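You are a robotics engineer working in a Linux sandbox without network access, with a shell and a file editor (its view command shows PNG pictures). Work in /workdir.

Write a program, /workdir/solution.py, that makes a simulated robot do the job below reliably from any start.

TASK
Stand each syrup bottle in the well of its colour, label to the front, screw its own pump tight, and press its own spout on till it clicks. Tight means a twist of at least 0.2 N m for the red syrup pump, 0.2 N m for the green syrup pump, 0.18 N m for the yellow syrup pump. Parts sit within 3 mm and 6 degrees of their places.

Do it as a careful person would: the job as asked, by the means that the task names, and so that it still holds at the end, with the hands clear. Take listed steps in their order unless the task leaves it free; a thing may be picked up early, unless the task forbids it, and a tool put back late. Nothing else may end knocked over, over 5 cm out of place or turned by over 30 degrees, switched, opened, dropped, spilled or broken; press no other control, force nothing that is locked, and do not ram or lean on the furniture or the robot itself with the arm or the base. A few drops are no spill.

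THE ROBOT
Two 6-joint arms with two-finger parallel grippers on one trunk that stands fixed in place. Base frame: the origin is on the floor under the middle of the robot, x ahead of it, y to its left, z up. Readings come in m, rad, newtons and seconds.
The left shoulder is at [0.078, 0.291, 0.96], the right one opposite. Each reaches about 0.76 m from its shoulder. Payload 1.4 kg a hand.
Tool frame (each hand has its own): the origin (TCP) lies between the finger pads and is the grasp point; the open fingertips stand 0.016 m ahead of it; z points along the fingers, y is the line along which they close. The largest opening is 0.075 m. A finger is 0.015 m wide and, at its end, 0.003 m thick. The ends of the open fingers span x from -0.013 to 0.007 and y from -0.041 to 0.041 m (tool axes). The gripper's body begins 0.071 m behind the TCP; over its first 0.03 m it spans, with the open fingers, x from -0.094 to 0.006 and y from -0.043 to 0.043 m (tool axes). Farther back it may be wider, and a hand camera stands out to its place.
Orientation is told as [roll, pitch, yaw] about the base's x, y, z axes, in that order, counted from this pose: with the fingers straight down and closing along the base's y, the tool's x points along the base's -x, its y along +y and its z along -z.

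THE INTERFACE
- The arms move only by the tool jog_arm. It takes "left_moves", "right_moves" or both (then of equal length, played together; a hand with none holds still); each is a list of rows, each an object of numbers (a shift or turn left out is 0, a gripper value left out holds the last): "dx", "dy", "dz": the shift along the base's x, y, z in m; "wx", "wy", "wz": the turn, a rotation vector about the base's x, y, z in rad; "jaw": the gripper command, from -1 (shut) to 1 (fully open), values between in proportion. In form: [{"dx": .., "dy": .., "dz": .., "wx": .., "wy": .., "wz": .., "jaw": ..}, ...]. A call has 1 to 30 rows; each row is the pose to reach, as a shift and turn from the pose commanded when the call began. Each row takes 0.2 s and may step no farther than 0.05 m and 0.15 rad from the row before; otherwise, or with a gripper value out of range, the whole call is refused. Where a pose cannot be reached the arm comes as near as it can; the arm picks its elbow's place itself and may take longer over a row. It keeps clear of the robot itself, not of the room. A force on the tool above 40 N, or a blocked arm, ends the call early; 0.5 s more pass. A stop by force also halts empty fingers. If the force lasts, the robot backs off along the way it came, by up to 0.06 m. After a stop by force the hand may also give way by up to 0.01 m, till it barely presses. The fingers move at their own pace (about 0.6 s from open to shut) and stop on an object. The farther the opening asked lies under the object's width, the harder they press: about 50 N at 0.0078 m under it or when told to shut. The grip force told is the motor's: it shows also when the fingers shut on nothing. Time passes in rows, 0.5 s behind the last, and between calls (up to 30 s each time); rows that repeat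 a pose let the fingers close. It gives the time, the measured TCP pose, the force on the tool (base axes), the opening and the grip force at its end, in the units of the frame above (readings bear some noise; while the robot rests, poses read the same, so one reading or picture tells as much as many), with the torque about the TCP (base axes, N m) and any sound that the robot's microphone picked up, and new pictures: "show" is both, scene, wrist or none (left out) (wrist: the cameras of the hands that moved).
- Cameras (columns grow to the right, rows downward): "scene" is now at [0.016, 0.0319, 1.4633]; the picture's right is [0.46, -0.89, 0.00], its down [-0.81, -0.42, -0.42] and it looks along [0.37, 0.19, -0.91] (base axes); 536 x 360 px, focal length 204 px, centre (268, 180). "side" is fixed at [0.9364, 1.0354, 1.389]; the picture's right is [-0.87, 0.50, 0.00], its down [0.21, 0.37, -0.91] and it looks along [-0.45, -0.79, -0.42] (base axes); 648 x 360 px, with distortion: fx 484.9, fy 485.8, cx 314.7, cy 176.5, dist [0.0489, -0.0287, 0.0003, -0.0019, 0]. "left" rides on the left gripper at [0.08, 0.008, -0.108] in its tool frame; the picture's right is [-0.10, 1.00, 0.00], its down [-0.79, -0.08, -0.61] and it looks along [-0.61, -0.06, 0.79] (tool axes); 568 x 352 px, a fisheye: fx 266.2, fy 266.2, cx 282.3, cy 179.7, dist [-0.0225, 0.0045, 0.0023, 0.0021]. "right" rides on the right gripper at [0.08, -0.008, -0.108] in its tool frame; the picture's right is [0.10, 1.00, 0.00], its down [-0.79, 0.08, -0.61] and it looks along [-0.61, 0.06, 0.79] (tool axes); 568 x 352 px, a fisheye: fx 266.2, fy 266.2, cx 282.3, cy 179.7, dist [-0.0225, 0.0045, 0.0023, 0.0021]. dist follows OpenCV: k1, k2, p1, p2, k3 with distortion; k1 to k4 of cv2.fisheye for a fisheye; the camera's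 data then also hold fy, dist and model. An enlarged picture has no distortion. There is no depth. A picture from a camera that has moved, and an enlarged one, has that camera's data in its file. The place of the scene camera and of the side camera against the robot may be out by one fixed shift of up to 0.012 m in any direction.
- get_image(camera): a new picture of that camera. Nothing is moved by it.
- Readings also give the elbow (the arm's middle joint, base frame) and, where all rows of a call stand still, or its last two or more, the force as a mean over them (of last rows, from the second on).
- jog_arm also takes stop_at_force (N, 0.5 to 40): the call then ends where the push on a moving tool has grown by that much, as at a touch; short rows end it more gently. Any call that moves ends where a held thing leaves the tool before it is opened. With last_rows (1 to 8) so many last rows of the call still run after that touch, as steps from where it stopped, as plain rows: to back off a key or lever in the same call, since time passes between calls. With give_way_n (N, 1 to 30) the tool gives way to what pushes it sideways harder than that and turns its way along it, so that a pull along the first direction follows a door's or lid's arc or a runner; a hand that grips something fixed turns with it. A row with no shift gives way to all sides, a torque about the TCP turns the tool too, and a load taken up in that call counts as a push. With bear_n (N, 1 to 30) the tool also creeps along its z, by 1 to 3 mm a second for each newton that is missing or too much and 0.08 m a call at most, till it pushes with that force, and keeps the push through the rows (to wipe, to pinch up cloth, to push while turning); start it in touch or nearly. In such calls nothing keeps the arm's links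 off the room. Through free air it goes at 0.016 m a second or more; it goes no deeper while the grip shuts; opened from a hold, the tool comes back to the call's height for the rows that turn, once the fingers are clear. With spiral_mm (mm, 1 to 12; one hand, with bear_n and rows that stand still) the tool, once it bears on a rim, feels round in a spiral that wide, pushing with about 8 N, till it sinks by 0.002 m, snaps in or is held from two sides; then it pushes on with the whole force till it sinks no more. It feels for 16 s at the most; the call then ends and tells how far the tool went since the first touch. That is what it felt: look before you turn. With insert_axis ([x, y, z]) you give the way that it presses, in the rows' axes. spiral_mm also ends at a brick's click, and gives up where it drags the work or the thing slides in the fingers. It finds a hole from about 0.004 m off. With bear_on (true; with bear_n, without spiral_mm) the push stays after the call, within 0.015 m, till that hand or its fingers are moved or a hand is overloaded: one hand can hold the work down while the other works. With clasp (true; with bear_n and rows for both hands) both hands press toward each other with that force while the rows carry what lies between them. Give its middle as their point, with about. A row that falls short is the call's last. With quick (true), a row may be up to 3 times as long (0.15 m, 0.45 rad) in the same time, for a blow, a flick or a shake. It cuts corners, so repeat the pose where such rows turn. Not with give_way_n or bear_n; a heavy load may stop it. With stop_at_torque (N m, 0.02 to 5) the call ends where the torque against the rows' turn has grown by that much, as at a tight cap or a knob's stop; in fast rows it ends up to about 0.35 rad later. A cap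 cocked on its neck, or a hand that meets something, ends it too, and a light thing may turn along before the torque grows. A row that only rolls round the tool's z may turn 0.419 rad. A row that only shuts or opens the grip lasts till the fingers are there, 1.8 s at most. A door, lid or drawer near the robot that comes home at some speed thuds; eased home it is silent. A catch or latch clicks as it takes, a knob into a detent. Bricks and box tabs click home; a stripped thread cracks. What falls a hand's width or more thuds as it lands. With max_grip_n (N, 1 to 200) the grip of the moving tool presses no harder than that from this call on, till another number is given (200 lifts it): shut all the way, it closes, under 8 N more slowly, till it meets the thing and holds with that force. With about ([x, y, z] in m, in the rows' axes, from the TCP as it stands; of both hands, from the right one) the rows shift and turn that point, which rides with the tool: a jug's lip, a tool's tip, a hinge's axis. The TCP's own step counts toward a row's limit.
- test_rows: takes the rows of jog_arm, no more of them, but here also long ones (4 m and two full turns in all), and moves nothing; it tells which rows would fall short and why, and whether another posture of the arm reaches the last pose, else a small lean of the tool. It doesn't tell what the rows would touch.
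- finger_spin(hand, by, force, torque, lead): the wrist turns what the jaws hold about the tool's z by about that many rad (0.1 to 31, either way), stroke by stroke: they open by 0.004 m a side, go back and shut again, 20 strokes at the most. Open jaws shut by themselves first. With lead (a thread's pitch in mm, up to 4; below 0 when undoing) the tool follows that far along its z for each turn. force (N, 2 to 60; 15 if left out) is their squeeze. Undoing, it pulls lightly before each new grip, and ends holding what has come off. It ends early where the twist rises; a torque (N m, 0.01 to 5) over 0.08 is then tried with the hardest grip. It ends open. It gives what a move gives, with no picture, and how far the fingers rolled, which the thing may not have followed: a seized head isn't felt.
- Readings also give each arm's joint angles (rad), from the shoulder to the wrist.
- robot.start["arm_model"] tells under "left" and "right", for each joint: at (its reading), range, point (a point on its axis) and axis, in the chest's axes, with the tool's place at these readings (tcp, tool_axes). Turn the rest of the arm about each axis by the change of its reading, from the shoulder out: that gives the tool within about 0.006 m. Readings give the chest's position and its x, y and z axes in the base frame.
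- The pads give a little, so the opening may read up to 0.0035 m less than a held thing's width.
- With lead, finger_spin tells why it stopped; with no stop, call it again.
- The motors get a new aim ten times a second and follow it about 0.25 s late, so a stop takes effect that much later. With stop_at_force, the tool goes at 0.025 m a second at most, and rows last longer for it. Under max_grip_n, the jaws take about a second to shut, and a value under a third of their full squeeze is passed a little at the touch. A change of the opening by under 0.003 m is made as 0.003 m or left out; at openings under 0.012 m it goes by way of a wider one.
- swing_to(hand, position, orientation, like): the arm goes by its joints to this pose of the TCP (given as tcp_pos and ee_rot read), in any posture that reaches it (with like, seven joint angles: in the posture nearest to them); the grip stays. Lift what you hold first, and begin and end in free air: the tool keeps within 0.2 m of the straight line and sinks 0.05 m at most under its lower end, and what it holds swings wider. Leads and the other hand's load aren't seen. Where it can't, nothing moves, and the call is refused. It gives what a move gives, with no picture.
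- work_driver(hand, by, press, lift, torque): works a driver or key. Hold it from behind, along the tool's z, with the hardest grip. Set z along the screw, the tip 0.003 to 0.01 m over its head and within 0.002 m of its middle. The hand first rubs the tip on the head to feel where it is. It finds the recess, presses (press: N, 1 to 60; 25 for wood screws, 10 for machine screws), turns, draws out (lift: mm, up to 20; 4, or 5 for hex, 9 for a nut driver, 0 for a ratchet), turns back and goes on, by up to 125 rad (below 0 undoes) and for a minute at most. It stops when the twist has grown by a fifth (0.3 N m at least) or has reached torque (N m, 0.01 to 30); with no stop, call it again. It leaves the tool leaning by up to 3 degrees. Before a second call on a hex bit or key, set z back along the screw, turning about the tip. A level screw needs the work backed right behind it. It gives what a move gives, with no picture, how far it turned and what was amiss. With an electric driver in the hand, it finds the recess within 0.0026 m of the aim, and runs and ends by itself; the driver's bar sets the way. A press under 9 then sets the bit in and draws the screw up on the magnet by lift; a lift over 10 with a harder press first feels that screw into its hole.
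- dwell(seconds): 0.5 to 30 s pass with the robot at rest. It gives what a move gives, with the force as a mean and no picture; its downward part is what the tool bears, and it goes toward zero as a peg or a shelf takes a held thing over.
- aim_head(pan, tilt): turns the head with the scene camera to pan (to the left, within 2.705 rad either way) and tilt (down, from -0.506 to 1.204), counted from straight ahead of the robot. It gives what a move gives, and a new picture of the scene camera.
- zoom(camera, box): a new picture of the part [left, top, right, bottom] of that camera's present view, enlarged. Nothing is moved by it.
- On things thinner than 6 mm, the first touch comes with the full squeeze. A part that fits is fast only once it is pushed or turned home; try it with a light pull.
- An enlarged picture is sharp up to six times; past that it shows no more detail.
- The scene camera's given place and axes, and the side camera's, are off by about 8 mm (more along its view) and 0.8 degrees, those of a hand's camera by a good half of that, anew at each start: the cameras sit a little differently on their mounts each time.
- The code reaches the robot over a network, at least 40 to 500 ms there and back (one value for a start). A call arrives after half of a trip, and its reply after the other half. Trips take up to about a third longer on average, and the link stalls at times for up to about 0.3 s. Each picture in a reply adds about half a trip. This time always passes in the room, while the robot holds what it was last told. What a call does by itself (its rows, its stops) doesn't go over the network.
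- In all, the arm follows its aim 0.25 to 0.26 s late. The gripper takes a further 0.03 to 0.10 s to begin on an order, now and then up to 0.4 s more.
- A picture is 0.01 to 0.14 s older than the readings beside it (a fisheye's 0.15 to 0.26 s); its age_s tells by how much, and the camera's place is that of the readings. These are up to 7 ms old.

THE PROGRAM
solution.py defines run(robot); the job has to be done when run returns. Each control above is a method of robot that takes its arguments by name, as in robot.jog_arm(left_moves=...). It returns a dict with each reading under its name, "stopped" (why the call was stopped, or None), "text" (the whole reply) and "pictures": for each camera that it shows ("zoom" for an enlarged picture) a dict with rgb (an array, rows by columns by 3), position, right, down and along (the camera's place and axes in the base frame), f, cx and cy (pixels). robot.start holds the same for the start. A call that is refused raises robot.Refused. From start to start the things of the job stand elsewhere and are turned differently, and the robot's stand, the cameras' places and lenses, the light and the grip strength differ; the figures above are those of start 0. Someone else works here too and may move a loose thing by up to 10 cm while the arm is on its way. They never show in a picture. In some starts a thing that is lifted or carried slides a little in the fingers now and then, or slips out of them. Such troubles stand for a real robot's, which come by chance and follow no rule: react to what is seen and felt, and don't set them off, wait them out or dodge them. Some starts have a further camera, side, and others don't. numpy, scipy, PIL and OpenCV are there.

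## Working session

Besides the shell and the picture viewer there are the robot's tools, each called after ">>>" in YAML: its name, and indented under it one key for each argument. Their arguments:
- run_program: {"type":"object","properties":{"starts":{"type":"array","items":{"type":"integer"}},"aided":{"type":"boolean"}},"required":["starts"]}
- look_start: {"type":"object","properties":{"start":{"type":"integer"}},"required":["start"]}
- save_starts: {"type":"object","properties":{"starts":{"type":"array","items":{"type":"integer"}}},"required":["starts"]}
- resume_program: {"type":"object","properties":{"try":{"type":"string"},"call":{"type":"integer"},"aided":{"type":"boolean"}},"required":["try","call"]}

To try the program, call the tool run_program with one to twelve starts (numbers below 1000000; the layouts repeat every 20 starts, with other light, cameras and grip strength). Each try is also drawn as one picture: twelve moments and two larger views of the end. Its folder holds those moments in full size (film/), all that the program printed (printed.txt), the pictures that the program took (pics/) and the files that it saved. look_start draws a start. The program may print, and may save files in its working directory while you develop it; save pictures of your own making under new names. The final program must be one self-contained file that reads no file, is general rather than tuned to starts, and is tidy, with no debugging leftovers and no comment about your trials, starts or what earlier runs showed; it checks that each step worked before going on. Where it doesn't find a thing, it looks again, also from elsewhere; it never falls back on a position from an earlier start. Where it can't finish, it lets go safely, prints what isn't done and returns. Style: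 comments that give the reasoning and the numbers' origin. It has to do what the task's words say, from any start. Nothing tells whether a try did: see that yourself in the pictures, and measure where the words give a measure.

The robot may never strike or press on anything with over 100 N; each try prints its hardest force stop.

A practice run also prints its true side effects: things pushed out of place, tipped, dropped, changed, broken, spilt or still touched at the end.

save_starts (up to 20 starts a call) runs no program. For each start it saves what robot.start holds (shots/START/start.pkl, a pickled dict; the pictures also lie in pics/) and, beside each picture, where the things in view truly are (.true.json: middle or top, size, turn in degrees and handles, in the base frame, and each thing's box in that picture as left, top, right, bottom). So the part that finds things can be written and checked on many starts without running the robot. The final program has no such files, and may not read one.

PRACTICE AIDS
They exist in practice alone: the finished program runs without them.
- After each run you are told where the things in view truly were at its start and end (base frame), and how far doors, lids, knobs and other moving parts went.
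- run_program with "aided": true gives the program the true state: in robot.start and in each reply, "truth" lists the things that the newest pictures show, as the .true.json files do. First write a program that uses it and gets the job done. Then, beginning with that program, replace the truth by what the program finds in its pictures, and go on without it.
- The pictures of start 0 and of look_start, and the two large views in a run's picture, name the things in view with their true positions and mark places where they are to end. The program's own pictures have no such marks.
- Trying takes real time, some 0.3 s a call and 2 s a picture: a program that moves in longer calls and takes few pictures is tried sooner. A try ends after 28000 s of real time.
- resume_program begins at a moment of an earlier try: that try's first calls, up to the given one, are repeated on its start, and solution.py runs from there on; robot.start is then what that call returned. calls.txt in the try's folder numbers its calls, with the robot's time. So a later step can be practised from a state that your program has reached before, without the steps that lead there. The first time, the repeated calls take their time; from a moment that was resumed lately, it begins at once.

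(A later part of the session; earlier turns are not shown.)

```bash
cd /workdir; cat src/d_arm.py src/e_things.py
```

```text
# ---------------------------------------------------------------- the arms

FINGERS_DOWN = np.diag([-1.0, 1.0, -1.0])
WIDEST = 75 * MM
ROW = ("dx", "dy", "dz", "wx", "wy", "wz")


def angle_about(axis, start, end):
    """The turn about an axis that takes one direction nearest to another."""
    return np.arctan2(np.cross(start, end) @ axis,
                      (start * end).sum(-1) - (start @ axis) * (end @ axis))


class Joints:
    """An arm's chain: a turntable, three parallel hinges, and two wrist axes that cross."""

    def __init__(self, model, chest):
        real = np.any(model["axis"], axis=1)
        self.points = carry(chest, model["point"])[real]
        self.axes = unit(np.array(model["axis"])[real] @ chest[:3, :3].T)
        self.limits = (np.array(model["range"]) - np.array(model["at"])[:, None])[real]
        self.tool = chest @ frame(model["tcp"], squared(np.transpose(model["tool_axes"])))
        last = self.axes[5]
        self.wrist = self.points[5] + last * ((self.points[4] - self.points[5]) @ last)

    def room(self, poses):
        """For many tool poses, how far the joints stay from their limits; below 0 if out of reach."""
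        base, shoulder, elbow, knuckle = self.points[:4]
        table, hinge, _, _, fifth, sixth = self.axes
        moves = poses @ inverse(self.tool)
        wrist = each(moves[:, :3, :3], self.wrist) + moves[:, :3, 3]
        q1 = angle_about(table, self.wrist - base, wrist - base)
        back = turn(-q1[:, None] * table)
        wrist, axes = base + each(back, wrist - base), back @ moves[:, :3, :3]
        side = np.sign(np.cross(hinge, sixth) @ fifth)
        pitch = angle_about(hinge, fifth, side * np.cross(hinge, axes @ sixth))
        pitched = turn(pitch[:, None] * hinge)
        axes = pitched.transpose(0, 2, 1) @ axes
        q5 = angle_about(fifth, sixth, axes @ sixth)
        q6 = angle_about(sixth, fifth, turn(-q5[:, None] * fifth) @ axes @ fifth)
        span = wrist + pitched @ (knuckle - self.wrist) - shoulder
        upper, fore = elbow - shoulder, knuckle - elbow
        bend = angle_about(hinge, upper, fore)
        cosine = ((span ** 2).sum(1) - upper @ upper - fore @ fore) / (
            2 * np.linalg.norm(upper) * np.linalg.norm(fore))
        q3 = np.sign(bend) * np.arccos(np.clip(cosine, -1, 1)) - bend
        q2 = angle_about(hinge, upper + turn(q3[:, None] * hinge) @ fore, span)
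        angles = np.c_[q1, q2, q3, wrap(pitch - q2 - q3), q5, q6]
        room = np.minimum(angles - self.limits[:, 0], self.limits[:, 1] - angles).min(1)
        # A nearly straight elbow follows small corrections badly, so 20 degrees count as its limit.
        return np.minimum(room, np.arccos(np.clip(cosine, -1, 1)) - 20 * DEG)


class Arm:
    """One arm. Its true pose is its reading plus an error, which every look measures anew."""

    def __init__(self, robot, side):
        self.robot, self.side = robot, side
        start = robot.start
        chest = frame(start["chest position"], np.transpose(start["chest axes"]))
        self.joints = Joints(start["arm_model"][side], chest)
        self.base = self.joints.points[0]
        self.error = np.zeros(6)
        self.load = self.hold = None    # the thing in the fingers, and its pose in the tool's frame
        self.note(start)
        self.command, self.lag = self.reading, np.zeros(6)
        self.picture = start["pictures"].get(side) or robot.get_image(camera=side)["pictures"][side]
        # Where the camera is said to sit in the tool's frame, and where it is found to sit.
        self.mount = self.camera = inverse(self.reading) @ camera_of(self.picture)

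    def note(self, reply):
        def value(name):
            return np.array(reply[f"{self.side}_{name}"])
        self.reading = frame(value("tcp_pos"),
                             Rotation.from_euler("xyz", value("ee_rot")).as_matrix() @ FINGERS_DOWN)
        self.opening, self.force, self.torque = value("grip_width"), value("force"), value("ft_torque")
        return reply

    @property
    def pose(self):
        return nudged(self.reading, self.error)

    def locate(self, pose):
        self.error = offset(self.reading, pose)

    def room(self, poses):
        return self.joints.room(nudged(poses, -self.error))

    def jog(self, commands, opening=None, **options):
        """Plays these commanded poses as rows, in as many calls as it takes."""
        jaw = {} if opening is None else {"jaw": float(np.clip(2 * opening / WIDEST - 1, -1, 1))}
        for first in range(0, len(commands), 30):
            part = commands[first:first + 30]
            rows = [dict(zip(ROW, offset(self.command, pose).tolist()), **jaw) for pose in part]
            reply = self.note(self.robot.jog_arm(**{self.side + "_moves": rows}, **options))
            self.command = part[-1]
            if reply["stopped"]:
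                # A stop takes the command back to where the tool has got.
                self.command = nudged(self.reading, self.lag)
                break
        return reply

    def move(self, poses, pace=30 * MM, touching=False, **options):
        """Goes through these poses by about `pace` a row; tells why it was stopped, if it was.

        Each move in free air measures how far the soft joints lag, and later moves allow for it.
        """
        aims = [nudged(pose, self.lag - self.error) for pose in poses]
        commands = between([self.command] + aims, pace, min(0.14, 5 * pace))
        # The arm goes on creeping for about a second after its last step.
        stopped = self.jog(commands + commands[-1:] * 3, **options)["stopped"]
        if not touching:
            # A part of the lag is chance, so only a part of each change is taken over.
            self.lag += 0.7 * (offset(self.reading, self.command) - self.lag)
        return stopped

    def settle(self, pose, within=1 * MM):
        """Comes to rest at a pose close by, in spite of the joints' friction."""
        for _ in range(4):
            distance, angle = apart(self.pose, pose)
            if distance < within and angle < within / 0.1:
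                break
            self.move([pose], 1 * MM)

    def grip(self, opening, **options):
        self.jog([self.command] * 3, opening, **options)

    def view(self, points, margin):
        """An enlarged picture of these points and of `margin` around them."""
        rays = carry(inverse(self.pose @ self.camera), points)
        sideways = np.linalg.norm(rays[:, :2], axis=1, keepdims=True) + 1e-9
        # In a fisheye the distance from the centre goes with the angle.
        pixels = rays[:, :2] / sideways * np.arctan2(sideways, rays[:, 2:]) * self.picture["f"]
        pixels += self.picture["cx"], self.picture["cy"]
        spare = margin / np.linalg.norm(rays, axis=1).mean() * self.picture["f"]
        size = np.array(self.picture["rgb"].shape[1::-1])
        # The picture's far sides would stretch the rest out of all use.
        side = np.array([size[0] / 5, 0])
        low = np.clip(pixels.min(0) - spare, side, size - side - 60)
        high = np.clip(pixels.max(0) + spare, low + 60, size - side)
        box_ = [int(v) for v in np.r_[low, high]]
        view = View(self.robot.zoom(camera=self.side, box=box_)["pictures"]["zoom"])
        self.reading = view.camera @ inverse(self.mount)
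        return view
# ---------------------------------------------------------------- the things and the room they take

# How each kind is handled: its width between the pads, the pads' height on it, how far it must
# rise to come clear of a seat, and the hand's headings, tilts and sideways leans on it in degrees.
Kind = namedtuple("Kind", "width pads lift headings tilts leans")
KINDS = {
    "bottle": Kind(BOTTLE_WIDTH, 72 * MM, 45 * MM, range(0, 360, 90), (10, 20, 30, 40), (0,)),
    "pump": Kind(COLLAR_WIDTH, 12 * MM, 118 * MM, range(0, 360, 15), range(15, 50, 5), (0,)),
    # The nozzle has to pass between the fingers. A hand that leans can take a spout from close
    # beside the rack; the light spout then squares itself to the pads.
    "spout": Kind(HEAD_WIDTH, 16 * MM, 25 * MM, (-40, -20, 0, 20, 40, 145, 160, 180, 200, 215),
                  (0, 10, 20, 30, 40), (0, -5, 5, -10, 10)),
}
PAD = np.array([1, 0, 10]) * MM     # where the fingers touch a thing, in the tool's frame
GAP = 16 * MM                       # how much wider than a thing the fingers come to it

Column = namedtuple("Column", "middle axes half radius top")


class Thing:
    """A part with its pose in the base frame, and the thing that it sits in or on, if any."""

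    def __init__(self, kind, colour, pose, seat=None):
        self.kind, self.colour, self.pose, self.seat = kind, colour, pose, seat

    def __str__(self):
        return f"the {self.colour} {self.kind}" if self.colour else f"the {self.kind}"

    @property
    def shape(self):
        if self.kind == "bottle":
            return bottle_shape(self.colour, whole=self.seat is None)
        if self.kind == "pump":
            return pump_shape(self.colour, whole=self.seat is None)
        if self.kind == "spout":
            return spout_shape(self.colour)
        return {"stand": stand_shape, "rack": rack_shape}[self.kind]()

    @property
    def points(self):
        return np.vstack([p.points for p in self.shape])

    def supports(self):
        return [self.seat] + self.seat.supports() if self.seat else []

    def columns(self):
        """Each solid piece as a rounded column, from its top down to the table."""
        for p in self.shape:
            if p.paint not in LINES and np.ptp(p.points[:, 2]) > 0 and p.facing is None:
                points = carry(self.pose, p.points)
                plan = np.float32(points[:, :2] / MM)
                middle, size, angle = cv2.minAreaRect(plan)
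                corners = size[0] * size[1] - cv2.contourArea(cv2.convexHull(plan))
                radius = min(np.sqrt(max(corners, 0) / (4 - np.pi)), min(size) / 2)
                yield Column(np.array(middle) * MM, turn(angle * DEG * UP)[:2, :2],
                             np.array(size) / 2 * MM, radius * MM, points[:, 2].max())


def hand_balls(opening):
    """The hand as balls (x, y, z, radius) in the tool's frame.

    Those far from the TCP are padded by some 5 mm, which a turn of 2 degrees makes there.
    """
    balls = [(x, y, z, 15) for x in (-84, -57, -31, -4) for y in (-33, 0, 33) for z in (-81, -105)]
    balls += [(-10, 0, -65, 12), (45, 0, -115, 24), (80, -6, -108, 25), (80, 6, -108, 25)]
    for z, thick, xs in ((15, 3, (4, -5)), (2, 6, (3, -16)), (-11, 9, (1, -13, -27)),
                         (-30, 17, (-3, -22, -40)), (-50, 26, (-8, -30, -52))):
        balls += [(x, side * (opening / MM + thick) / 2, z, thick / 2)
                  for x in xs for side in (-1, 1)]
    return np.array(balls) * MM


def gaps(columns, poses, balls):
    """For each pose and column, the least gap to the balls; 0.05 m stands for any wider one."""
    result = np.full((len(poses), len(columns)), 0.05)
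    spots = balls[:, :3] @ poses[:, :3, :3].transpose(0, 2, 1) + poses[:, None, :3, 3]
    low, high = (spots - balls[:, 3:]).min(1), (spots + balls[:, 3:]).max(1)
    for k, column in enumerate(columns):
        reach = abs(column.axes) @ column.half + 0.05
        near = ((low < np.r_[column.middle + reach, column.top + 0.05]).all(1)
                & (high[:, :2] > column.middle - reach).all(1))
        out = abs((spots[near, :, :2] - column.middle) @ column.axes) - column.half + column.radius
        aside = np.hypot(*np.maximum(out, 0).transpose(2, 0, 1)) - column.radius
        above = spots[near, :, 2] - column.top
        gap = np.where((aside > 0) & (above > 0), np.hypot(aside, above), np.maximum(aside, above))
        result[near, k] = np.minimum((gap - balls[:, 3]).min(1, initial=1), 0.05)
    return result
```

```bash
cd /workdir; cat src/f_plan.py src/g_hands.py
```

```text
# ---------------------------------------------------------------- planning

LOOK_BACK = 90 * MM     # the first look at a thing is taken from this far behind its grip
LEAST_GAP = 2 * MM
LEAST_ROOM = 5 * DEG
RELAY_COST = 6          # what one more setting down is worth, against the costs of `strain`

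Leg = namedtuple("Leg", "arm grip rest")
Rest = namedtuple("Rest", "pose seat")


class Setback(Exception):
    """A step has not worked."""


def hand_axes(azimuth, tilt):
    """The hand facing along the azimuth, its fingers tilted that way from straight down."""
    return turn(azimuth * UP) @ turn([0, -tilt, 0]) @ FINGERS_DOWN


def azimuth_of(hand):
    return np.arctan2(-hand[0, 1], hand[1, 1])


def grip_on(kind, azimuth, tilt, lean=0.0):
    """The tool's pose in the frame of the thing that it grips."""
    axes = turn(lean * heading(azimuth)) @ hand_axes(azimuth, tilt)
    return frame(KINDS[kind].pads * UP, axes) @ frame(-PAD)


def backed(poses, distance):
    return poses @ frame([0, 0, -distance])


def strain(arm, hands, opening, columns, lift=0.0):
    """How awkward it is to come to each of these tool poses; infinite where it can't be done."""
    stations = [hands, backed(hands, LOOK_BACK / 2), backed(hands, LOOK_BACK)]
    room = np.min([arm.room(poses) for poses in stations + [frame(lift * UP) @ hands]], axis=0)
    cost = np.full(len(hands), np.inf)
    able = room > LEAST_ROOM
    gap = np.min([gaps(columns, poses[able], hand_balls(opening)) for poses in stations], axis=0)
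    tilt = np.arccos(np.clip(-hands[able, 2, 2], -1, 1))
    # Near 25 degrees of tilt the camera sees a thing best, from the side and a little from above.
    cost[able] = (3 * np.exp((LEAST_ROOM - room[able]) / (5 * DEG))
                  + 3 * np.exp((LEAST_GAP - gap) / (6 * MM)).sum(1)
                  + ((tilt - 25 * DEG) / (20 * DEG)) ** 2
                  + np.where(gap.min(1) < LEAST_GAP, np.inf, 0))
    return cost


def first_leg(arms, thing, goals, rests, columns):
    """The next carry on the cheapest way to one of the goals, with up to two rests between.

    A rest lets the other arm take the thing over, or the same arm take it from another side.
    """
    kind = KINDS[thing.kind]
    ways = list(itertools.product(kind.headings, kind.tilts))
    grips = np.array([[grip_on(thing.kind, *np.radians([*way, lean])) for way in ways]
                      for lean in kind.leans])

    def costs(poses, choices):
        """Indexed by pose, and by arm and way together."""
        hands = (np.array(poses)[:, None] @ choices).reshape(-1, 4, 4)
        return np.hstack([strain(arm, hands, kind.width + GAP, columns, kind.lift)
                          .reshape(len(poses), -1) for arm in arms])

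    leaning = np.vstack([costs([thing.pose], choices) + abs(lean) / 4
                         for lean, choices in zip(kind.leans, grips)])
    taking, ending = leaning.min(0), costs([goal.pose for goal in goals], grips[0])
    places, onward = goals, ending
    if rests and (taking + ending).min() > RELAY_COST:
        resting = costs([rest.pose for rest in rests], grips[0])
        places = goals + rests
        for _ in range(2):
            rest_of_way = (resting + onward.min(0)).min(1, keepdims=True)
            onward = np.vstack([ending, resting + RELAY_COST + rest_of_way])
    total = taking + onward
    if not np.isfinite(total.min()):
        raise Setback(f"no arm can take {thing} to its place")
    place, way = np.unravel_index(total.argmin(), total.shape)
    grip = grips[leaning[:, way].argmin(), way % len(ways)]
    return Leg(arms[way // len(ways)], grip, places[place])


def route(arm, goal, columns, balls):
    """A way through free air: up, across and down, as low and as straight as is clear."""
    ends = arm.pose, goal

    def facing(pose):
        """The hand's azimuth, counted from the arm's own so that it never wraps round."""
        out = pose[:2, 3] - arm.base[:2]
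        own = np.arctan2(out[1], out[0])
        return own + wrap(azimuth_of(pose) - own)

    def via(pose, height, inward):
        out = unit((pose[:3, 3] - arm.base) * [1, 1, 0])
        return frame(max(height - pose[2, 3], 0) * UP - inward * out) @ pose

    swung = facing(goal) - facing(ends[0])
    # A column that is near at either end may stay as near on the way.
    wanted = np.minimum(gaps(columns, np.array(ends), balls).min(0) - MM, 18 * MM)
    best, best_cost = None, np.inf
    for rise, inward in itertools.product(np.arange(-0.06, 0.2, 0.02), np.arange(0, 0.13, 0.04)):
        height = max(pose[2, 3] for pose in ends) + rise
        first, last = (via(pose, height, inward) for pose in ends)
        halves = [nudged(pose, np.r_[0, 0, 0, sign * swung / 2 * UP])
                  for pose, sign in ((first, 1), (last, -1))]
        path = [ends[0], first, nudged(halves[0], offset(*halves) / 2), last, goal]
        poses = np.array(between(path, 10 * MM, 4 * DEG))
        lacking = (wanted - gaps(columns, poses, balls).min(0)).max(initial=0)
        cost = lacking / (10 * MM) + sum(apart(a, b)[0] for a, b in zip(path, path[1:]))
        reachable = arm.room(poses).min() > min(arm.room(np.array(ends)).min() - DEG, 2 * DEG)
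        if reachable and lacking < 12 * MM and cost < best_cost:
            best, best_cost = path[1:], cost
    if best is None:
        raise Setback(f"the {arm.side} arm has no free way")
    return best
# ---------------------------------------------------------------- looking, taking and carrying

GOOD = 0.5      # the share of an outline that must lie on edges for a thing to count as found
SQUEEZE = 45    # N


class Lost(Setback):
    """A thing is not where it was thought to be."""


def level(pose):
    return upright(pose[:3, 3], yaw_of(pose))


class Hands:
    def __init__(self, robot):
        self.robot = robot
        self.arms = [Arm(robot, side) for side in ("left", "right")]
        self.things = []

    def columns(self, but=None):
        return [c for thing in self.things if thing is not but for c in thing.columns()]

    def travel(self, arm, goal, **options):
        balls = hand_balls(max(arm.opening, options.get("opening", 0)))
        if arm.load:
            points = carry(arm.hold, arm.load.points[::6])
            balls = np.vstack([balls, np.c_[points, np.zeros(len(points))]])
        stopped = arm.move(route(arm, goal, self.columns(arm.load), balls), **options)
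        if stopped:
            raise Setback(f"the {arm.side} arm was stopped: {stopped}")

    def park(self, arm):
        side = np.sign(arm.base[1])
        home = frame([0.22, 0.5 * side, 1.0], hand_axes(40 * DEG * side, 15 * DEG))
        if apart(arm.pose, home)[0] > 0.05:
            self.travel(arm, home, pace=45 * MM)

    def calibrate(self, arm):
        """Finds how the hand's camera sits, from where it sees its own fingers."""
        side = np.sign(arm.base[1])
        arm.move([frame([0.34, 0.28 * side, 0.98], hand_axes(0, 5 * DEG))])
        expected = inverse(arm.camera)
        fits = []
        for opening in (60 * MM, 40 * MM):
            arm.grip(opening)
            shape = finger_shape(arm.opening)
            view = arm.view(carry(arm.pose, np.vstack([p.points for p in shape[::2]])), 14 * MM)
            fits.append(view.find(shape, expected,
                                  freedom(0.4 * DEG, 0.4 * DEG, 4 * MM, 4 * MM, arm.camera[:3, 3])))
        arm.camera = inverse(nudged(fits[0].pose, offset(fits[0].pose, fits[1].pose) / 2))

    def fit(self, view, eye, thing, free, tries=3000):
        """Fits a thing where a camera at `eye` expects it, less what other things hide of it."""
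        shape = thing.shape
        distance = np.linalg.norm(carry(thing.pose, thing.points.mean(0)) - eye[:3, 3])
        for other in self.things:
            nearer = np.linalg.norm(carry(other.pose, other.points) - eye[:3, 3], axis=1).min()
            held = any(other is arm.load for arm in self.arms)
            if not held and other is not thing and other not in thing.supports() and (
                    thing in other.supports() or nearer < distance and other.kind != "stand"):
                shape += placed(other.shape, inverse(thing.pose) @ other.pose, "cover", 5)
        return view.find(shape, inverse(eye) @ thing.pose, free, tries)

    def check_load(self, arm, view):
        """Measures how the load lies in the fingers, and masks it in the picture."""
        load = arm.load
        # Between flat pads a thing can slide and swing, but hardly shift or lean sideways.
        swung = 0.5 * DEG if load.seat else 2.5 * DEG
        free = freedom((0.6 * DEG, swung), {"bottle": DEG, "pump": 0, "spout": 3 * DEG}[load.kind],
                       (2.5 * MM, 0.6 * MM), 2.5 * MM, KINDS[load.kind].pads * UP,
                       azimuth_of(inverse(arm.hold)))
        fit = view.find(load.shape, inverse(arm.camera) @ arm.hold, free)
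        if fit.score < GOOD:
            raise Setback(f"{load} is not seen in the fingers")
        arm.hold = arm.camera @ fit.pose
        view.hide(load.shape, fit.pose)

    def look(self, arm, thing, first=False):
        """Measures where the hand is against a thing, and how its load lies."""
        base = ([thing] + thing.supports())[-1]
        guide = base if base.kind == "stand" and (first or thing.kind == "bottle") else thing
        points = [carry(t.pose, t.points) for t in (thing, guide)]
        if arm.load:
            points.append(carry(arm.pose @ arm.hold, arm.load.points))
        view = arm.view(np.vstack(points), (35 if first else 18) * MM)
        view.hide(finger_shape(arm.opening), inverse(arm.camera))
        if arm.load:
            self.check_load(arm, view)
        keyed, middle = guide.kind != "pump", guide.points.mean(0)
        if first:
            fit = self.fit(view, arm.pose @ arm.camera, guide,
                           freedom(2.5 * DEG, 4 * DEG * keyed, 11 * MM, 8 * MM, middle), 12000)
        else:
            fit = self.fit(view, arm.pose @ arm.camera, guide,
                           freedom(0.6 * DEG, 1.5 * DEG * keyed, 2.5 * MM, 2.5 * MM, middle))
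        if fit.score < GOOD:
            raise Lost(f"{guide} is not where it was")
        eye = guide.pose @ inverse(fit.pose)
        arm.locate(eye @ inverse(arm.camera))
        if guide is not thing:
            # The stand has told where the hand is; a thing in it has a little play of its own.
            fit = self.fit(view, eye, thing, freedom(
                0.5 * DEG, DEG * (thing.kind != "pump"), 1.2 * MM,
                (0.5 if thing.kind == "bottle" else 4) * MM, thing.points.mean(0)))
            if fit.score < GOOD:
                raise Lost(f"{thing} is not seen in the stand")
            thing.pose = level(eye @ fit.pose)

    def approach(self, arm, thing, grip):
        """Brings the open fingers to either side of a thing, looking twice on the way."""
        for other in self.arms:
            if other is not arm:
                self.park(other)
        self.travel(arm, backed(thing.pose @ grip, LOOK_BACK), opening=KINDS[thing.kind].width + GAP)
        self.look(arm, thing, first=True)
        arm.move([backed(thing.pose @ grip, LOOK_BACK / 2)], 15 * MM)
        self.look(arm, thing)
        for distance in (10 * MM, 0):
            if arm.move([backed(thing.pose @ grip, distance)], 10 * MM, stop_at_force=12):
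                raise Lost(f"the fingers met something on the way to {thing}")
        self.look(arm, thing)
        arm.settle(thing.pose @ grip)

    def take(self, arm, thing, grip):
        kind = KINDS[thing.kind]
        self.approach(arm, thing, grip)
        hold = inverse(arm.pose) @ thing.pose
        arm.grip(0, max_grip_n=SQUEEZE)
        # The pads centre the thing and square it to themselves.
        hold[:3, :3] = swing(hold[:3, 2], hold[:3, 2] * [1, 0, 1]) @ hold[:3, :3]
        hold[1, 3] = 0
        if abs(arm.opening - kind.width) > 4 * MM:
            raise Setback(f"the fingers have missed {thing}")
        arm.load, arm.hold, thing.seat = thing, hold, None
        arm.move([raised(arm.pose, kind.lift)], 10 * MM)
        view = arm.view(carry(arm.pose @ hold, thing.points), 18 * MM)
        view.hide(finger_shape(arm.opening), inverse(arm.camera))
        self.check_load(arm, view)

    def let_go(self, arm, seat):
        thing = arm.load
        thing.pose, thing.seat, arm.load = level(arm.pose @ arm.hold), seat, None
        arm.grip(KINDS[thing.kind].width + GAP)
        arm.move([backed(arm.pose, LOOK_BACK)], 15 * MM)

    def line_up(self, arm, seat, stations):
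        """Brings the load toward its seat by these poses, with a look at each."""
        self.travel(arm, stations[0] @ inverse(arm.hold))
        self.look(arm, seat, first=True)
        for station in stations[1:]:
            arm.move([station @ inverse(arm.hold)], 3 * MM)
            self.look(arm, seat)

    def into_well(self, arm, rest):
        """Lowers a bottle into its well, one corner first.

        The well leaves less than 1 mm of play, which the arm can't hit. A leaning bottle's lowest
        corner goes in with room to spare; it is drawn into the well's corner, and there set upright.
        """
        def pose(corner, lean, inset, depth):
            foot = corner * BOTTLE_WIDTH / 2
            leaning = turn(lean * DEG * unit(np.cross(UP, corner)))
            return (rest.pose @ frame(foot - corner * inset * MM + (WELL_DEPTH - depth * MM) * UP, leaning)
                    @ frame(-foot))

        def ease(corner):
            hand = (pose(corner, 13, -3, 6) @ inverse(arm.hold))[None]
            gap = gaps(self.columns(arm.load), hand, hand_balls(arm.opening)).min()
            return min(arm.room(hand)[0] / (10 * DEG), gap / (10 * MM), 1) - corner @ away

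        def follow(*stages):
            return arm.move([pose(corner, *stage) @ inverse(arm.hold) for stage in stages], 1.5 * MM,
                            touching=True, stop_at_force=12)

        away = 0.1 * heading(azimuth_of(inverse(arm.hold)))
        corner = max(box((-1, 1), (-1, 1), (0,)), key=ease)
        self.line_up(arm, rest.seat, [pose(corner, 13, *at) for at in ((15, -28), (15, -10), (8.5, -3))])
        log('off', (inverse(pose(corner, 13, 8.5, -3)) @ arm.pose @ arm.hold)[:3,3]*1e3, corner)
        for st in [[(13, 3.5, 1), (13, -3.4, 6.5)], [(6, -3.4, 12)], [(0, 0, 18)], [(0,0,31)]]:
            r=follow(*st)
            log('off', st[-1], (inverse(pose(corner, *st[-1])) @ arm.pose @ arm.hold)[:3,3]*1e3, arm.force, r and r[:20])
            if r: break
```

```bash
cd /workdir; cat dev/harness.py dev/fv.py dev/ba.py dev/x4.py dev/x6.py dev/lib.py dev/rb.py
```

```text
# ======== development harness (not part of the final program)
import pickle, time, traceback, os, sys
from PIL import Image
np.set_printoptions(precision=2, suppress=True, linewidth=200)
LOG = open("log.txt", "w")
TRUTH = {}
N = [0]
def log(*a): print(*a, file=LOG, flush=True)
class Spy:
    def __init__(s, robot):
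        s.r = robot; s.start = robot.start; s.Refused = robot.Refused; s.t = 0
        for t in s.start.get("truth") or []: TRUTH[t["name"]] = t
    def __getattr__(s, name):
        def call(**k):
            r = getattr(s.r, name)(**k); N[0] += 1; s.t = r.get("time_s", s.t); s.last = r
            for t in r.get("truth") or []: TRUTH[t["name"]] = t
            for h in ("left", "right"):
                if h + "_moves" in k:
                    rows = k[h + "_moves"]
                    log(f"  #{N[0]} t{s.t:.0f} {h[0]} n{len(rows)} to", np.array([rows[-1][x] for x in ("dx","dy","dz")]) * 1e3, np.array([rows[-1][x] for x in ("wx","wy","wz")]) / DEG,
                        {a: b for a, b in k.items() if "moves" not in a} or "", "at", np.array(r[h + "_tcp_pos"]) * 1e3, "w%.1f" % (r[h + "_grip_width"] * 1e3), "F", r[h + "_force"], "T", r[h + "_ft_torque"], r["stopped"] or "",
                        {a: b for a, b in r.items() if "sound" in a or "heard" in a} or "")
            return r
        return call
FITS = []
_find = View.find
def find_(self, shape, expected, free, tries=3000):
    t0 = time.process_time(); f = _find(self, shape, expected, free, tries)
    who = sys._getframe(1); name = who.f_code.co_name + " " + str(who.f_locals.get("thing") or who.f_locals.get("load") or "")
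    d = inverse(expected) @ f.pose if f.pose is not None else np.eye(4)
    log(f"  fit{len(FITS)} #{N[0]} {name} f{self.focal:.0f} score {f.score:.2f} shown {f.shown:.2f} m {f.merit:.2f} d", d[:3, 3] * 1e3, turn_vector(d) / DEG, "%.2fs" % (time.process_time() - t0))
    FITS.append((N[0], name, [tuple(p) for p in shape], expected, free, tries, tuple(f), np.packbits(self.open)))
    PICS[N[0]] = self.picture_
    return f
PICS = {}
_init = View.__init__
def init_(self, picture):
    _init(self, picture); self.picture_ = dict(picture, rgb=cv2.imencode(".png", picture["rgb"])[1])
View.find, View.__init__ = find_, init_
def true_pose(t):
    n = t['name']; c = np.array(t['centre']); y = (t['yaw'] + 90) * DEG
    if 'stand' in n: return upright([c[0], c[1], 0.767], y)
    if 'bottle' in n: return upright(c - [0, 0, 0.06], y)
    if 'spout' in n: return upright(c - [0, 0, 0.011] + 0.0145 * heading(y), y)
    return upright(c + [0, 0, 0.026], y)
def true_things():
    th = {}
    for n, t in TRUTH.items():
        c = n.split()[0]
        if 'stand' in n: th['stand'] = Thing('stand', None, true_pose(t))
        elif n.split()[-1] in KINDS:
            k = n.split()[-1]; th[k, c] = Thing(k, c, true_pose(t))
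    d = th['pump', 'red'].pose[:3, 3] - th['pump', 'green'].pose[:3, 3]
    th['rack'] = Thing('rack', None, upright(th['pump', 'yellow'].pose[:3, 3], np.arctan2(d[1], d[0])))
    for c in COLOURS: th['pump', c].seat = th['rack']
    return th
def tell(word):
    for n, t in TRUTH.items():
        if word in n: log("  TRUE", n, t["centre"], t["yaw"], t["tilt"], t.get("foot_top_z"))
_run = globals().get("experiment") or run
def run(robot):
    try: _run(Spy(robot))
    except Exception:
        log(traceback.format_exc()); print("CRASH", traceback.format_exc()[-300:])
    finally: pickle.dump((FITS, PICS), open("fits.pkl", "wb"))
def resumed(robot, n):
    now = robot.start
    robot.start = dict(pickle.load(open(f'/workdir/shots/{n}/start.pkl', 'rb')))
    H = Hands(robot)
    for a in H.arms: a.note(now); a.command = a.reading
    return H
def sounds(robot): return [l for l in robot.last['text'].split('\n') if not l.startswith(('left', 'right', 'chest', 'head', 'time'))], [k for k in robot.last if not k.startswith(('left', 'right', 'chest', 'head', 'time','text','stopped','pict','truth'))]
# fv.py RUN fit indices... : draws the fits
from lib import *
import sys,os
def load(run): return pickle.load(open(glob.glob(f'/workdir/runs/{run}*/fits.pkl')[0],'rb'))
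def view_of(F,P,i):
    n,name,sh,E,free,tries,f,op=F[i]; p=dict(P[n]); p['rgb']=cv2.imdecode(p['rgb'],1); v=View(p); v.open=np.unpackbits(op)[:v.open.size].reshape(v.open.shape)
    return v,name,[Piece(*x) for x in sh],E,free,tries,Fit(*(tuple(f)+(0,))[:4])
if __name__=='__main__':
    F,P=load(sys.argv[1]); ims=[]; a=sys.argv[2:]; idx=[]
    for x in a: idx+=list(range(int(x.split('-')[0]),int(x.split('-')[-1])+1))
    for i in idx:
        if i>=len(F): break
        v,name,sh,E,free,tries,f=view_of(F,P,i)
        ims.append(draw(v,[(sh,f.pose if f.pose is not None else E)],f'{i} {name} {f.score:.2f}'))
    n=len(ims); grid(ims,min(n,3) if n<=6 else 4,1 if n<=3 else 0.8 if n<=6 else 0.62)
from fv import *
from scipy.optimize import least_squares
data=[]
for run in sys.argv[1:]:
    F,P=load(run)
    for i in range(len(F)):
        if 'stand' in F[i][1]:
            v,name,sh,E,free,tries,f=view_of(F,P,i)
            if f.score>0.6: data.append([v,[p for p in sh if p.paint=='cover'],f.pose,E])
print(len(data))
Q=dict(xf=-41.,xb=41.01,L=124.,zb=-31.,wx0=-24.85,wx1=24.86,wy=24.84,sx0=-39.,sx1=-29.,sy=27.,lx=-41.02,ly=27.01,lz0=-26.2,lz1=-6.,sz=0.01,pitch=85.,fs=1.,cx=0.,cy=0.)
fixed=['pitch','xb','fs','cx','cy'] if len(os.environ.get('FS',''))==0 else ['pitch','xb']
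def make(Q):
    sh=[piece(box((Q['xf'],Q['xb']),(-Q['L'],Q['L']),(Q['zb'],0)),'wood'),piece(box((Q['xf'],Q['xb']),(-Q['L'],Q['L']),(0,)),'edge',1)]
    for k,c in enumerate(COLOURS):
        y=(1-k)*Q['pitch']
        sh+=[piece(box((Q['wx0'],Q['wx1']),(y-Q['wy'],y+Q['wy']),(0,)),'edge',2),piece(box((Q['sx0'],Q['sx1']),(y-Q['sy'],y+Q['sy']),(Q['sz'],)),c,2),
             piece(box((Q['lx'],),(y-Q['ly'],y+Q['ly']),(Q['lz0'],Q['lz1'])),c,2,(-1,0,0))]
    return sh
keys=[k for k in Q if k not in fixed]
for it,span in enumerate((12,8,6,4,3,3)):
    base=np.vstack([p.points for p in make(Q)])
    D={k:(np.vstack([p.points for p in make(dict(Q,**{k:Q[k]+1}))])-base) for k in keys}
    obs=[]
    for v,cov,T,E in data:
        pts,px,nm,pa=v.edges(make(Q)+cov,T,2.5*MM); s=v.shows(px); pts,px,nm,pa=pts[s],px[s],nm[s],pa[s]
        off,found=v.nearest_edges(px,nm,pa,span,0.2); pts,px,nm,off,pa=pts[found],px[found],nm[found],off[found],pa[found]
        J=np.zeros((len(pts),3,len(keys)))
        for ax in range(3):
            d=abs(pts[:,None,ax]-base[None,:,ax]); j=d.argmin(1); ok=d.min(1)<1e-8
            for n,k in enumerate(keys): J[:,ax,n]=D[k][j,ax]*ok
        obs.append((pts,nm,(nm*px).sum(1)+off,J))
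    # Gauss-Newton with Schur on poses
    dq=np.zeros(len(keys))
    for inner in range(6):
        A=np.eye(len(keys))*np.array([1e-2 if k!='fs' else 1 for k in keys]); b=np.zeros(len(keys)); st=[]; allm=[]
        for d,(pts,nm,tg,J) in zip(data,obs):
            v,T=d[0],d[2]; p=pts+J@dq; seen=carry(T,p); miss=tg-(nm*v.project(seen)).sum(1); allm.append(miss)
            pull=np.c_[nm,-(nm*seen[:,:2]).sum(1)/seen[:,2]]; pull=(pull*v.focal/seen[:,2:])@T[:3,:3]
            S=np.c_[np.cross(p,pull),pull]; G=np.einsum('na,nak->nk',pull,J)
            if 'fs' in keys:
                G[:,keys.index('fs')]=(nm*(v.project(seen)-v.centre)).sum(1); G[:,keys.index('cx')]=nm[:,0]*v.focal/266; G[:,keys.index('cy')]=nm[:,1]*v.focal/266
            w=1/(1+(miss/(span/4))**2)
            Hh=np.linalg.inv(S.T*w@S+1e-3*np.eye(6)); C=S.T*w@G; g=S.T*w@miss
            A+=G.T*w@G-C.T@Hh@C; b+=G.T*w@miss-C.T@Hh@g; st.append((Hh,C,g))
        x=np.linalg.solve(A,b); dq+=x
        for d,(Hh,C,g) in zip(data,st):
            d[2]=twisted(d[2],Hh@(g-C@x))
            if 'fs' in keys:
                v=d[0]; v.focal*=1+x[keys.index('fs')]; v.centre=v.centre+x[[keys.index('cx'),keys.index('cy')]]*v.focal/266
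    for n,k in enumerate(keys): Q[k]+=dq[n]
    print(span,'median miss %.2f'%np.median(abs(np.concatenate(allm))),{k:round(float(x),3 if k=='fs' else 2) for k,x in Q.items()})
grid([draw(d[0],[(make(Q)+d[1],d[2])]) for d in data[-9::3]],3)
def experiment(robot):
    H=Hands(robot); 
    for arm in H.arms:
        H.calibrate(arm); H.park(arm)
    robot.aim_head(pan=0.2,tilt=1.0)
    th=true_things(); H.things=list(th.values()); stand=th['stand']
    def rel(): return inverse(leg.rest.pose)@arm.pose@arm.hold
    def off(tag=''): log('off',tag,rel()[:3,3]*1e3,turn_vector(rel())/DEG,arm.force)
    def at(h,x=0,y=0): return leg.rest.pose@frame(np.array([x,y,h])*MM)@inverse(arm.hold)
    c='yellow'
    b=th['bottle',c]
    leg=first_leg(H.arms,b,[Rest(stand.pose@well(c),stand)],[],H.columns(b)); arm=leg.arm
    H.take(arm,b,leg.grip)
    H.into_well(arm,leg.rest); b.seat=stand
    H.look(arm,stand); off('end')
    H.let_go(arm,stand); b.pose=leg.rest.pose
    H.look(arm,b,first=True); tell(c+' syrup bottle'); log((inverse(leg.rest.pose)@b.pose)[:3,3]*1e3)
    p=th['pump',c]
    leg=first_leg(H.arms,p,[Rest(b.pose@upright(0.114*UP,y*DEG),b) for y in range(0,360,15)],[],H.columns(p)); arm=leg.arm
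    H.take(arm,p,leg.grip)
    H.line_up(arm,b,[raised(leg.rest.pose,h) for h in (0.126,0.113,0.106)]); p.seat=b
    for h in (35,14,9,5,2,-1,-4):
        r=arm.move([at(h)],8*MM if h>10 else 1*MM,stop_at_force=8,touching=h<8)
        if h in (35,14,9) or r: H.look(arm,b)
        off(h)
        if r: break
    H.let_go(arm,b)
    H.look(arm,p,first=True); tell('yellow syrup'); log((inverse(b.pose)@p.pose)[:3,3]*1e3)
    # strokes
    cols=H.columns(p); az=np.arange(-180,180,5)*DEG; P0=frame(p.pose[:3,3])
    for a in H.arms:
        for tilt in (0,10,20,30,40):
            hs=np.array([P0@grip_on('pump',z,tilt*DEG) for z in az])
            ok=(a.room(hs)>5*DEG)&(gaps(cols,hs,hand_balls(0.05)).min(1)>0.004)
            log(a.side,tilt,''.join('.#'[int(k)] for k in ok))
    tilt=20*DEG; mid=np.arctan2(*(p.pose[:2,3]-arm.base[:2])[::-1])
    def hand(z,dz=0): return frame(p.pose[:3,3]+dz*UP)@grip_on('pump',mid+z*DEG,tilt)
    H.approach(arm,p,inverse(p.pose)@hand(35))
    limit=0.25
    for k in range(16):
        arm.grip(0,max_grip_n=45)
        for z0,z1 in ((35,0),(0,-35)):
            r=arm.move([hand(z,-1.5*MM) for z in np.linspace(z0,z1,8)[1:]],20*MM,touching=True,stop_at_torque=limit)
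            log('stroke',k,limit,'az %.1f'%(wrap(azimuth_of(arm.pose)-mid)/DEG),(inverse(hand(wrap(azimuth_of(arm.pose)-mid)/DEG))@arm.pose)[:3,3]*1e3,arm.force,arm.torque,r and r[:90],[l for l in robot.last['text'].split('\n') if 'sound' in l or 'hear' in l or 'micro' in l])
            if r: limit*=1.4; break
        z=wrap(azimuth_of(arm.pose)-mid)/DEG
        arm.grip(0.046)
        arm.move([hand(z) for z in np.linspace(z,35,8)])
        H.look(arm,p); tell('yellow syrup pump'); log((inverse(b.pose)@p.pose)[:3,3]*1e3)
        arm.move([hand(35)],2*MM)
        if limit>2: break
def experiment(robot):
    H=resumed(robot,0); arm=H.arms[1]
    arm.move([backed(arm.pose,0.09)])
    for arm in H.arms[::-1]:
        if arm.side=='right': H.calibrate(arm)
        H.park(arm)
    robot.aim_head(pan=0.2,tilt=1.0)
    th=true_things(); H.things=list(th.values()); stand=th['stand']; c='yellow'
    th['rack'].pose=upright([0.447,-0.192,0.833],0)
    b=th['bottle',c]; p=th['pump',c]; s=th['spout',c]; b.seat=stand; p.seat=b; b.pose=stand.pose@well(c); p.pose=raised(b.pose,0.105)
    def rel(): return inverse(leg.rest.pose)@arm.pose@arm.hold
    def off(tag=''): log('off',tag,rel()[:3,3]*1e3,turn_vector(rel())/DEG,arm.force,arm.torque)
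    def at(h,x=0,y=0): return leg.rest.pose@frame(np.array([x,y,h])*MM)@inverse(arm.hold)
    leg=first_leg(H.arms,s,[Rest(raised(p.pose,34.5*MM),p)],[],H.columns(s)); arm=leg.arm; log(arm.side,leg.grip)
    H.take(arm,s,leg.grip)
    H.line_up(arm,p,[raised(leg.rest.pose,h*MM) for h in (35,22,15)])
    log((inverse(b.pose)@p.pose)[:3,3]*1e3)
    leg=leg._replace(rest=Rest(upright(p.pose[:3,3]+34.5*MM*UP,yaw_of(stand.pose)),p))
    arm.move([at(12)],1*MM); H.look(arm,p); off(12)
    for h in (9,6,4,2,0,-2,-4,-6,-8,-10,-12):
        r=arm.move([at(h)],1*MM,touching=True)
        off(h); log(sounds(robot))
        H.look(arm,p); off('seen')
        if r or arm.force[2]>30: break
    arm.move([at(0)],2*MM,touching=True)
    H.let_go(arm,p)
    H.look(arm,s,first=True); tell('yellow'); log((inverse(p.pose)@s.pose)[:3,3]*1e3)
import glob,pickle,json,time
from PIL import Image
for _f in sorted(glob.glob('/workdir/src/[a-y]_*.py')): exec(compile(open(_f).read(),_f,'exec'))
np.set_printoptions(precision=4,suppress=True,linewidth=200)
def draw(v,items,txt='',sc=1):
    im=np.clip(v.rgb,0,255).astype(np.uint8).copy(); im[v.open==0]//=2
    if sc!=1: im=cv2.resize(im,None,fx=sc,fy=sc,interpolation=cv2.INTER_CUBIC)
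    for sh,T in items:
        if T is None: continue
        for u in v.edges(sh,T,np.linalg.norm(T[:3,3])/v.focal*7/sc)[1]:
            if abs(u).max()<5000: cv2.circle(im,tuple(np.round(((u+.5)*sc-.5)*16).astype(int)),12,(0,0,255),-1,cv2.LINE_AA,4)
    cv2.putText(im,txt,(4,18),0,0.6,(255,0,255),2)
    return im
def grid(ims,cols,sc=1,out='/workdir/tmp/a.png'):
    h=max(i.shape[0] for i in ims);w=max(i.shape[1] for i in ims)
    W=np.zeros((h*((len(ims)+cols-1)//cols),w*min(cols,len(ims)),3),np.uint8)
    for k,i in enumerate(ims): W[k//cols*h:k//cols*h+i.shape[0],k%cols*w:k%cols*w+i.shape[1]]=i
    Image.fromarray(cv2.resize(W,None,fx=sc,fy=sc,interpolation=cv2.INTER_AREA)).save(out)
def true_pose(t):
    n=t['name']; c=np.array(t['centre']); y=(t['yaw']+90)*DEG
    if 'stand' in n: return upright([c[0],c[1],0.767],y)
    if 'bottle' in n: return upright(c-[0,0,0.06],y)
    if 'spout' in n: return upright(c-[0,0,0.011]+0.0145*heading(y)*0,y)
    return upright(c+[0,0,0.0255],y)
def shape_of(n):
    c=n.split()[0]
    return stand_shape() if 'stand' in n else bottle_shape(c) if 'bottle' in n else spout_shape(c) if 'spout' in n else pump_shape(c)
def pic(run,n):
    j=json.load(open(f'/workdir/runs/{run}/pics/{n}.json')); j['rgb']=np.array(Image.open(f'/workdir/runs/{run}/pics/{n}.png').convert('RGB')); return j
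# rb.py RUN... : refits and compares with what the run found
from fv import *
np.set_printoptions(precision=1)
for run in sys.argv[1:]:
    F,P=load(run); t0=time.time(); gain=[]
    for i in range(len(F)):
        v,name,sh,E,free,tries,f=view_of(F,P,i)
        g=v.find(sh,E,free,tries)
        if f.pose is None or g.pose is None: print(run,i,name,'none'); continue
        old=v.refine(sh,f.pose,E,free,(2.5,))
        c=np.vstack([p.points for p in sh if p.paint!='cover']).mean(0)
        d=carry(inverse(f.pose)@g.pose,c)-c; a=turn_vector(inverse(f.pose)@g.pose)
        gain.append(g.merit-old.merit)
        if np.linalg.norm(d)>1*MM or np.linalg.norm(a)>1*DEG or g.score<0.7: print(run,i,name,'score %.2f->%.2f merit %.2f->%.2f'%(f.score,g.score,old.merit,g.merit),d*1e3,a/DEG)
    print(run,len(F),'fits %.2fs each, gain %.3f'%((time.time()-t0)/len(F),np.mean(gain)))
```

```bash
cd /workdir; ls runs; ls runs/018_start0 | head; cat shots/0/pics/000_scene.true.json | head -c 3000
```

```text
002_start1
003_start7
004_start7
005_start7
006_start7
007_start2
007_start5
007_start7
007_start8
008_start100
008_start1008
008_start14
008_start22
008_start38
008_start51
009_start14
010_start0
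011_start0
012_start0
013_start0
014_start0
015_start0
016_start0
017_start0
018_start0
019_start0
020_start0
021_start0
calls.txt
film
film.png
fits.pkl
log.txt
pics
printed.txt
solution.py
{"time_s": 0.0, "things": [{"name": "syrup stand", "centre": [0.437, 0.131, 0.749], "size": [0.25, 0.084, 0.037], "yaw": -140.0, "tilt": 0, "foot_top_z": [0.73, 0.767], "box": [277, 129, 314, 188]}, {"name": "red syrup bottle", "centre": [0.436, 0.424, 0.794], "size": [0.048, 0.048, 0.12], "yaw": -83.0, "tilt": 0, "foot_top_z": [0.734, 0.854], "box": [220, 109, 238, 136]}, {"name": "green syrup bottle", "centre": [0.531, 0.356, 0.794], "size": [0.048, 0.048, 0.12], "yaw": -83.0, "tilt": 0, "foot_top_z": [0.734, 0.854], "box": [247, 99, 262, 124]}, {"name": "yellow syrup bottle", "centre": [0.363, 0.334, 0.794], "size": [0.048, 0.048, 0.12], "yaw": -83.0, "tilt": 0, "foot_top_z": [0.734, 0.854], "box": [230, 131, 247, 158]}, {"name": "red syrup pump", "centre": [0.532, -0.193, 0.807], "size": [0.034, 0.034, 0.139], "yaw": -90.0, "tilt": 0, "foot_top_z": [0.738, 0.877], "box": [378, 151, 401, 171]}, {"name": "red pump spout", "centre": [0.36, -0.108, 0.745], "size": [0.028, 0.057, 0.022], "yaw": -90.0, "tilt": 0, "foot_top_z": [0.734, 0.755], "box": [341, 190, 351, 205]}, {"name": "green syrup pump", "centre": [0.362, -0.192, 0.807], "size": [0.034, 0.034, 0.139], "yaw": -90.0, "tilt": 0, "foot_top_z": [0.738, 0.877], "box": [374, 193, 388, 205]}, {"name": "green pump spout", "centre": [0.473, -0.108, 0.745], "size": [0.028, 0.057, 0.022], "yaw": 173.0, "tilt": 0, "foot_top_z": [0.734, 0.755], "box": [347, 169, 362, 179]}, {"name": "yellow syrup pump", "centre": [0.447, -0.192, 0.807], "size": [0.034, 0.034, 0.139], "yaw": -90.0, "tilt": 0, "foot_top_z": [0.738, 0.877], "box": [372, 172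, 395, 189]}, {"name": "yellow pump spout", "centre": [0.53, -0.109, 0.745], "size": [0.028, 0.057, 0.022], "yaw": -90.0, "tilt": 0, "foot_top_z": [0.734, 0.755], "box": [356, 155, 364, 168]}, {"name": "syrup bottle tray", "centre": [0.442, 0.384, 0.735], "size": [0.19, 0.27, 0.011], "yaw": -83.0, "tilt": 0, "foot_top_z": [0.73, 0.741], "box": [206, 105, 260, 165]}, {"name": "syrup pump tray", "centre": [0.448, -0.15, 0.781], "size": [0.19, 0.27, 0.103], "yaw": -90.0, "tilt": 0, "foot_top_z": [0.73, 0.833], "box": [327, 149, 401, 226]}]}
```

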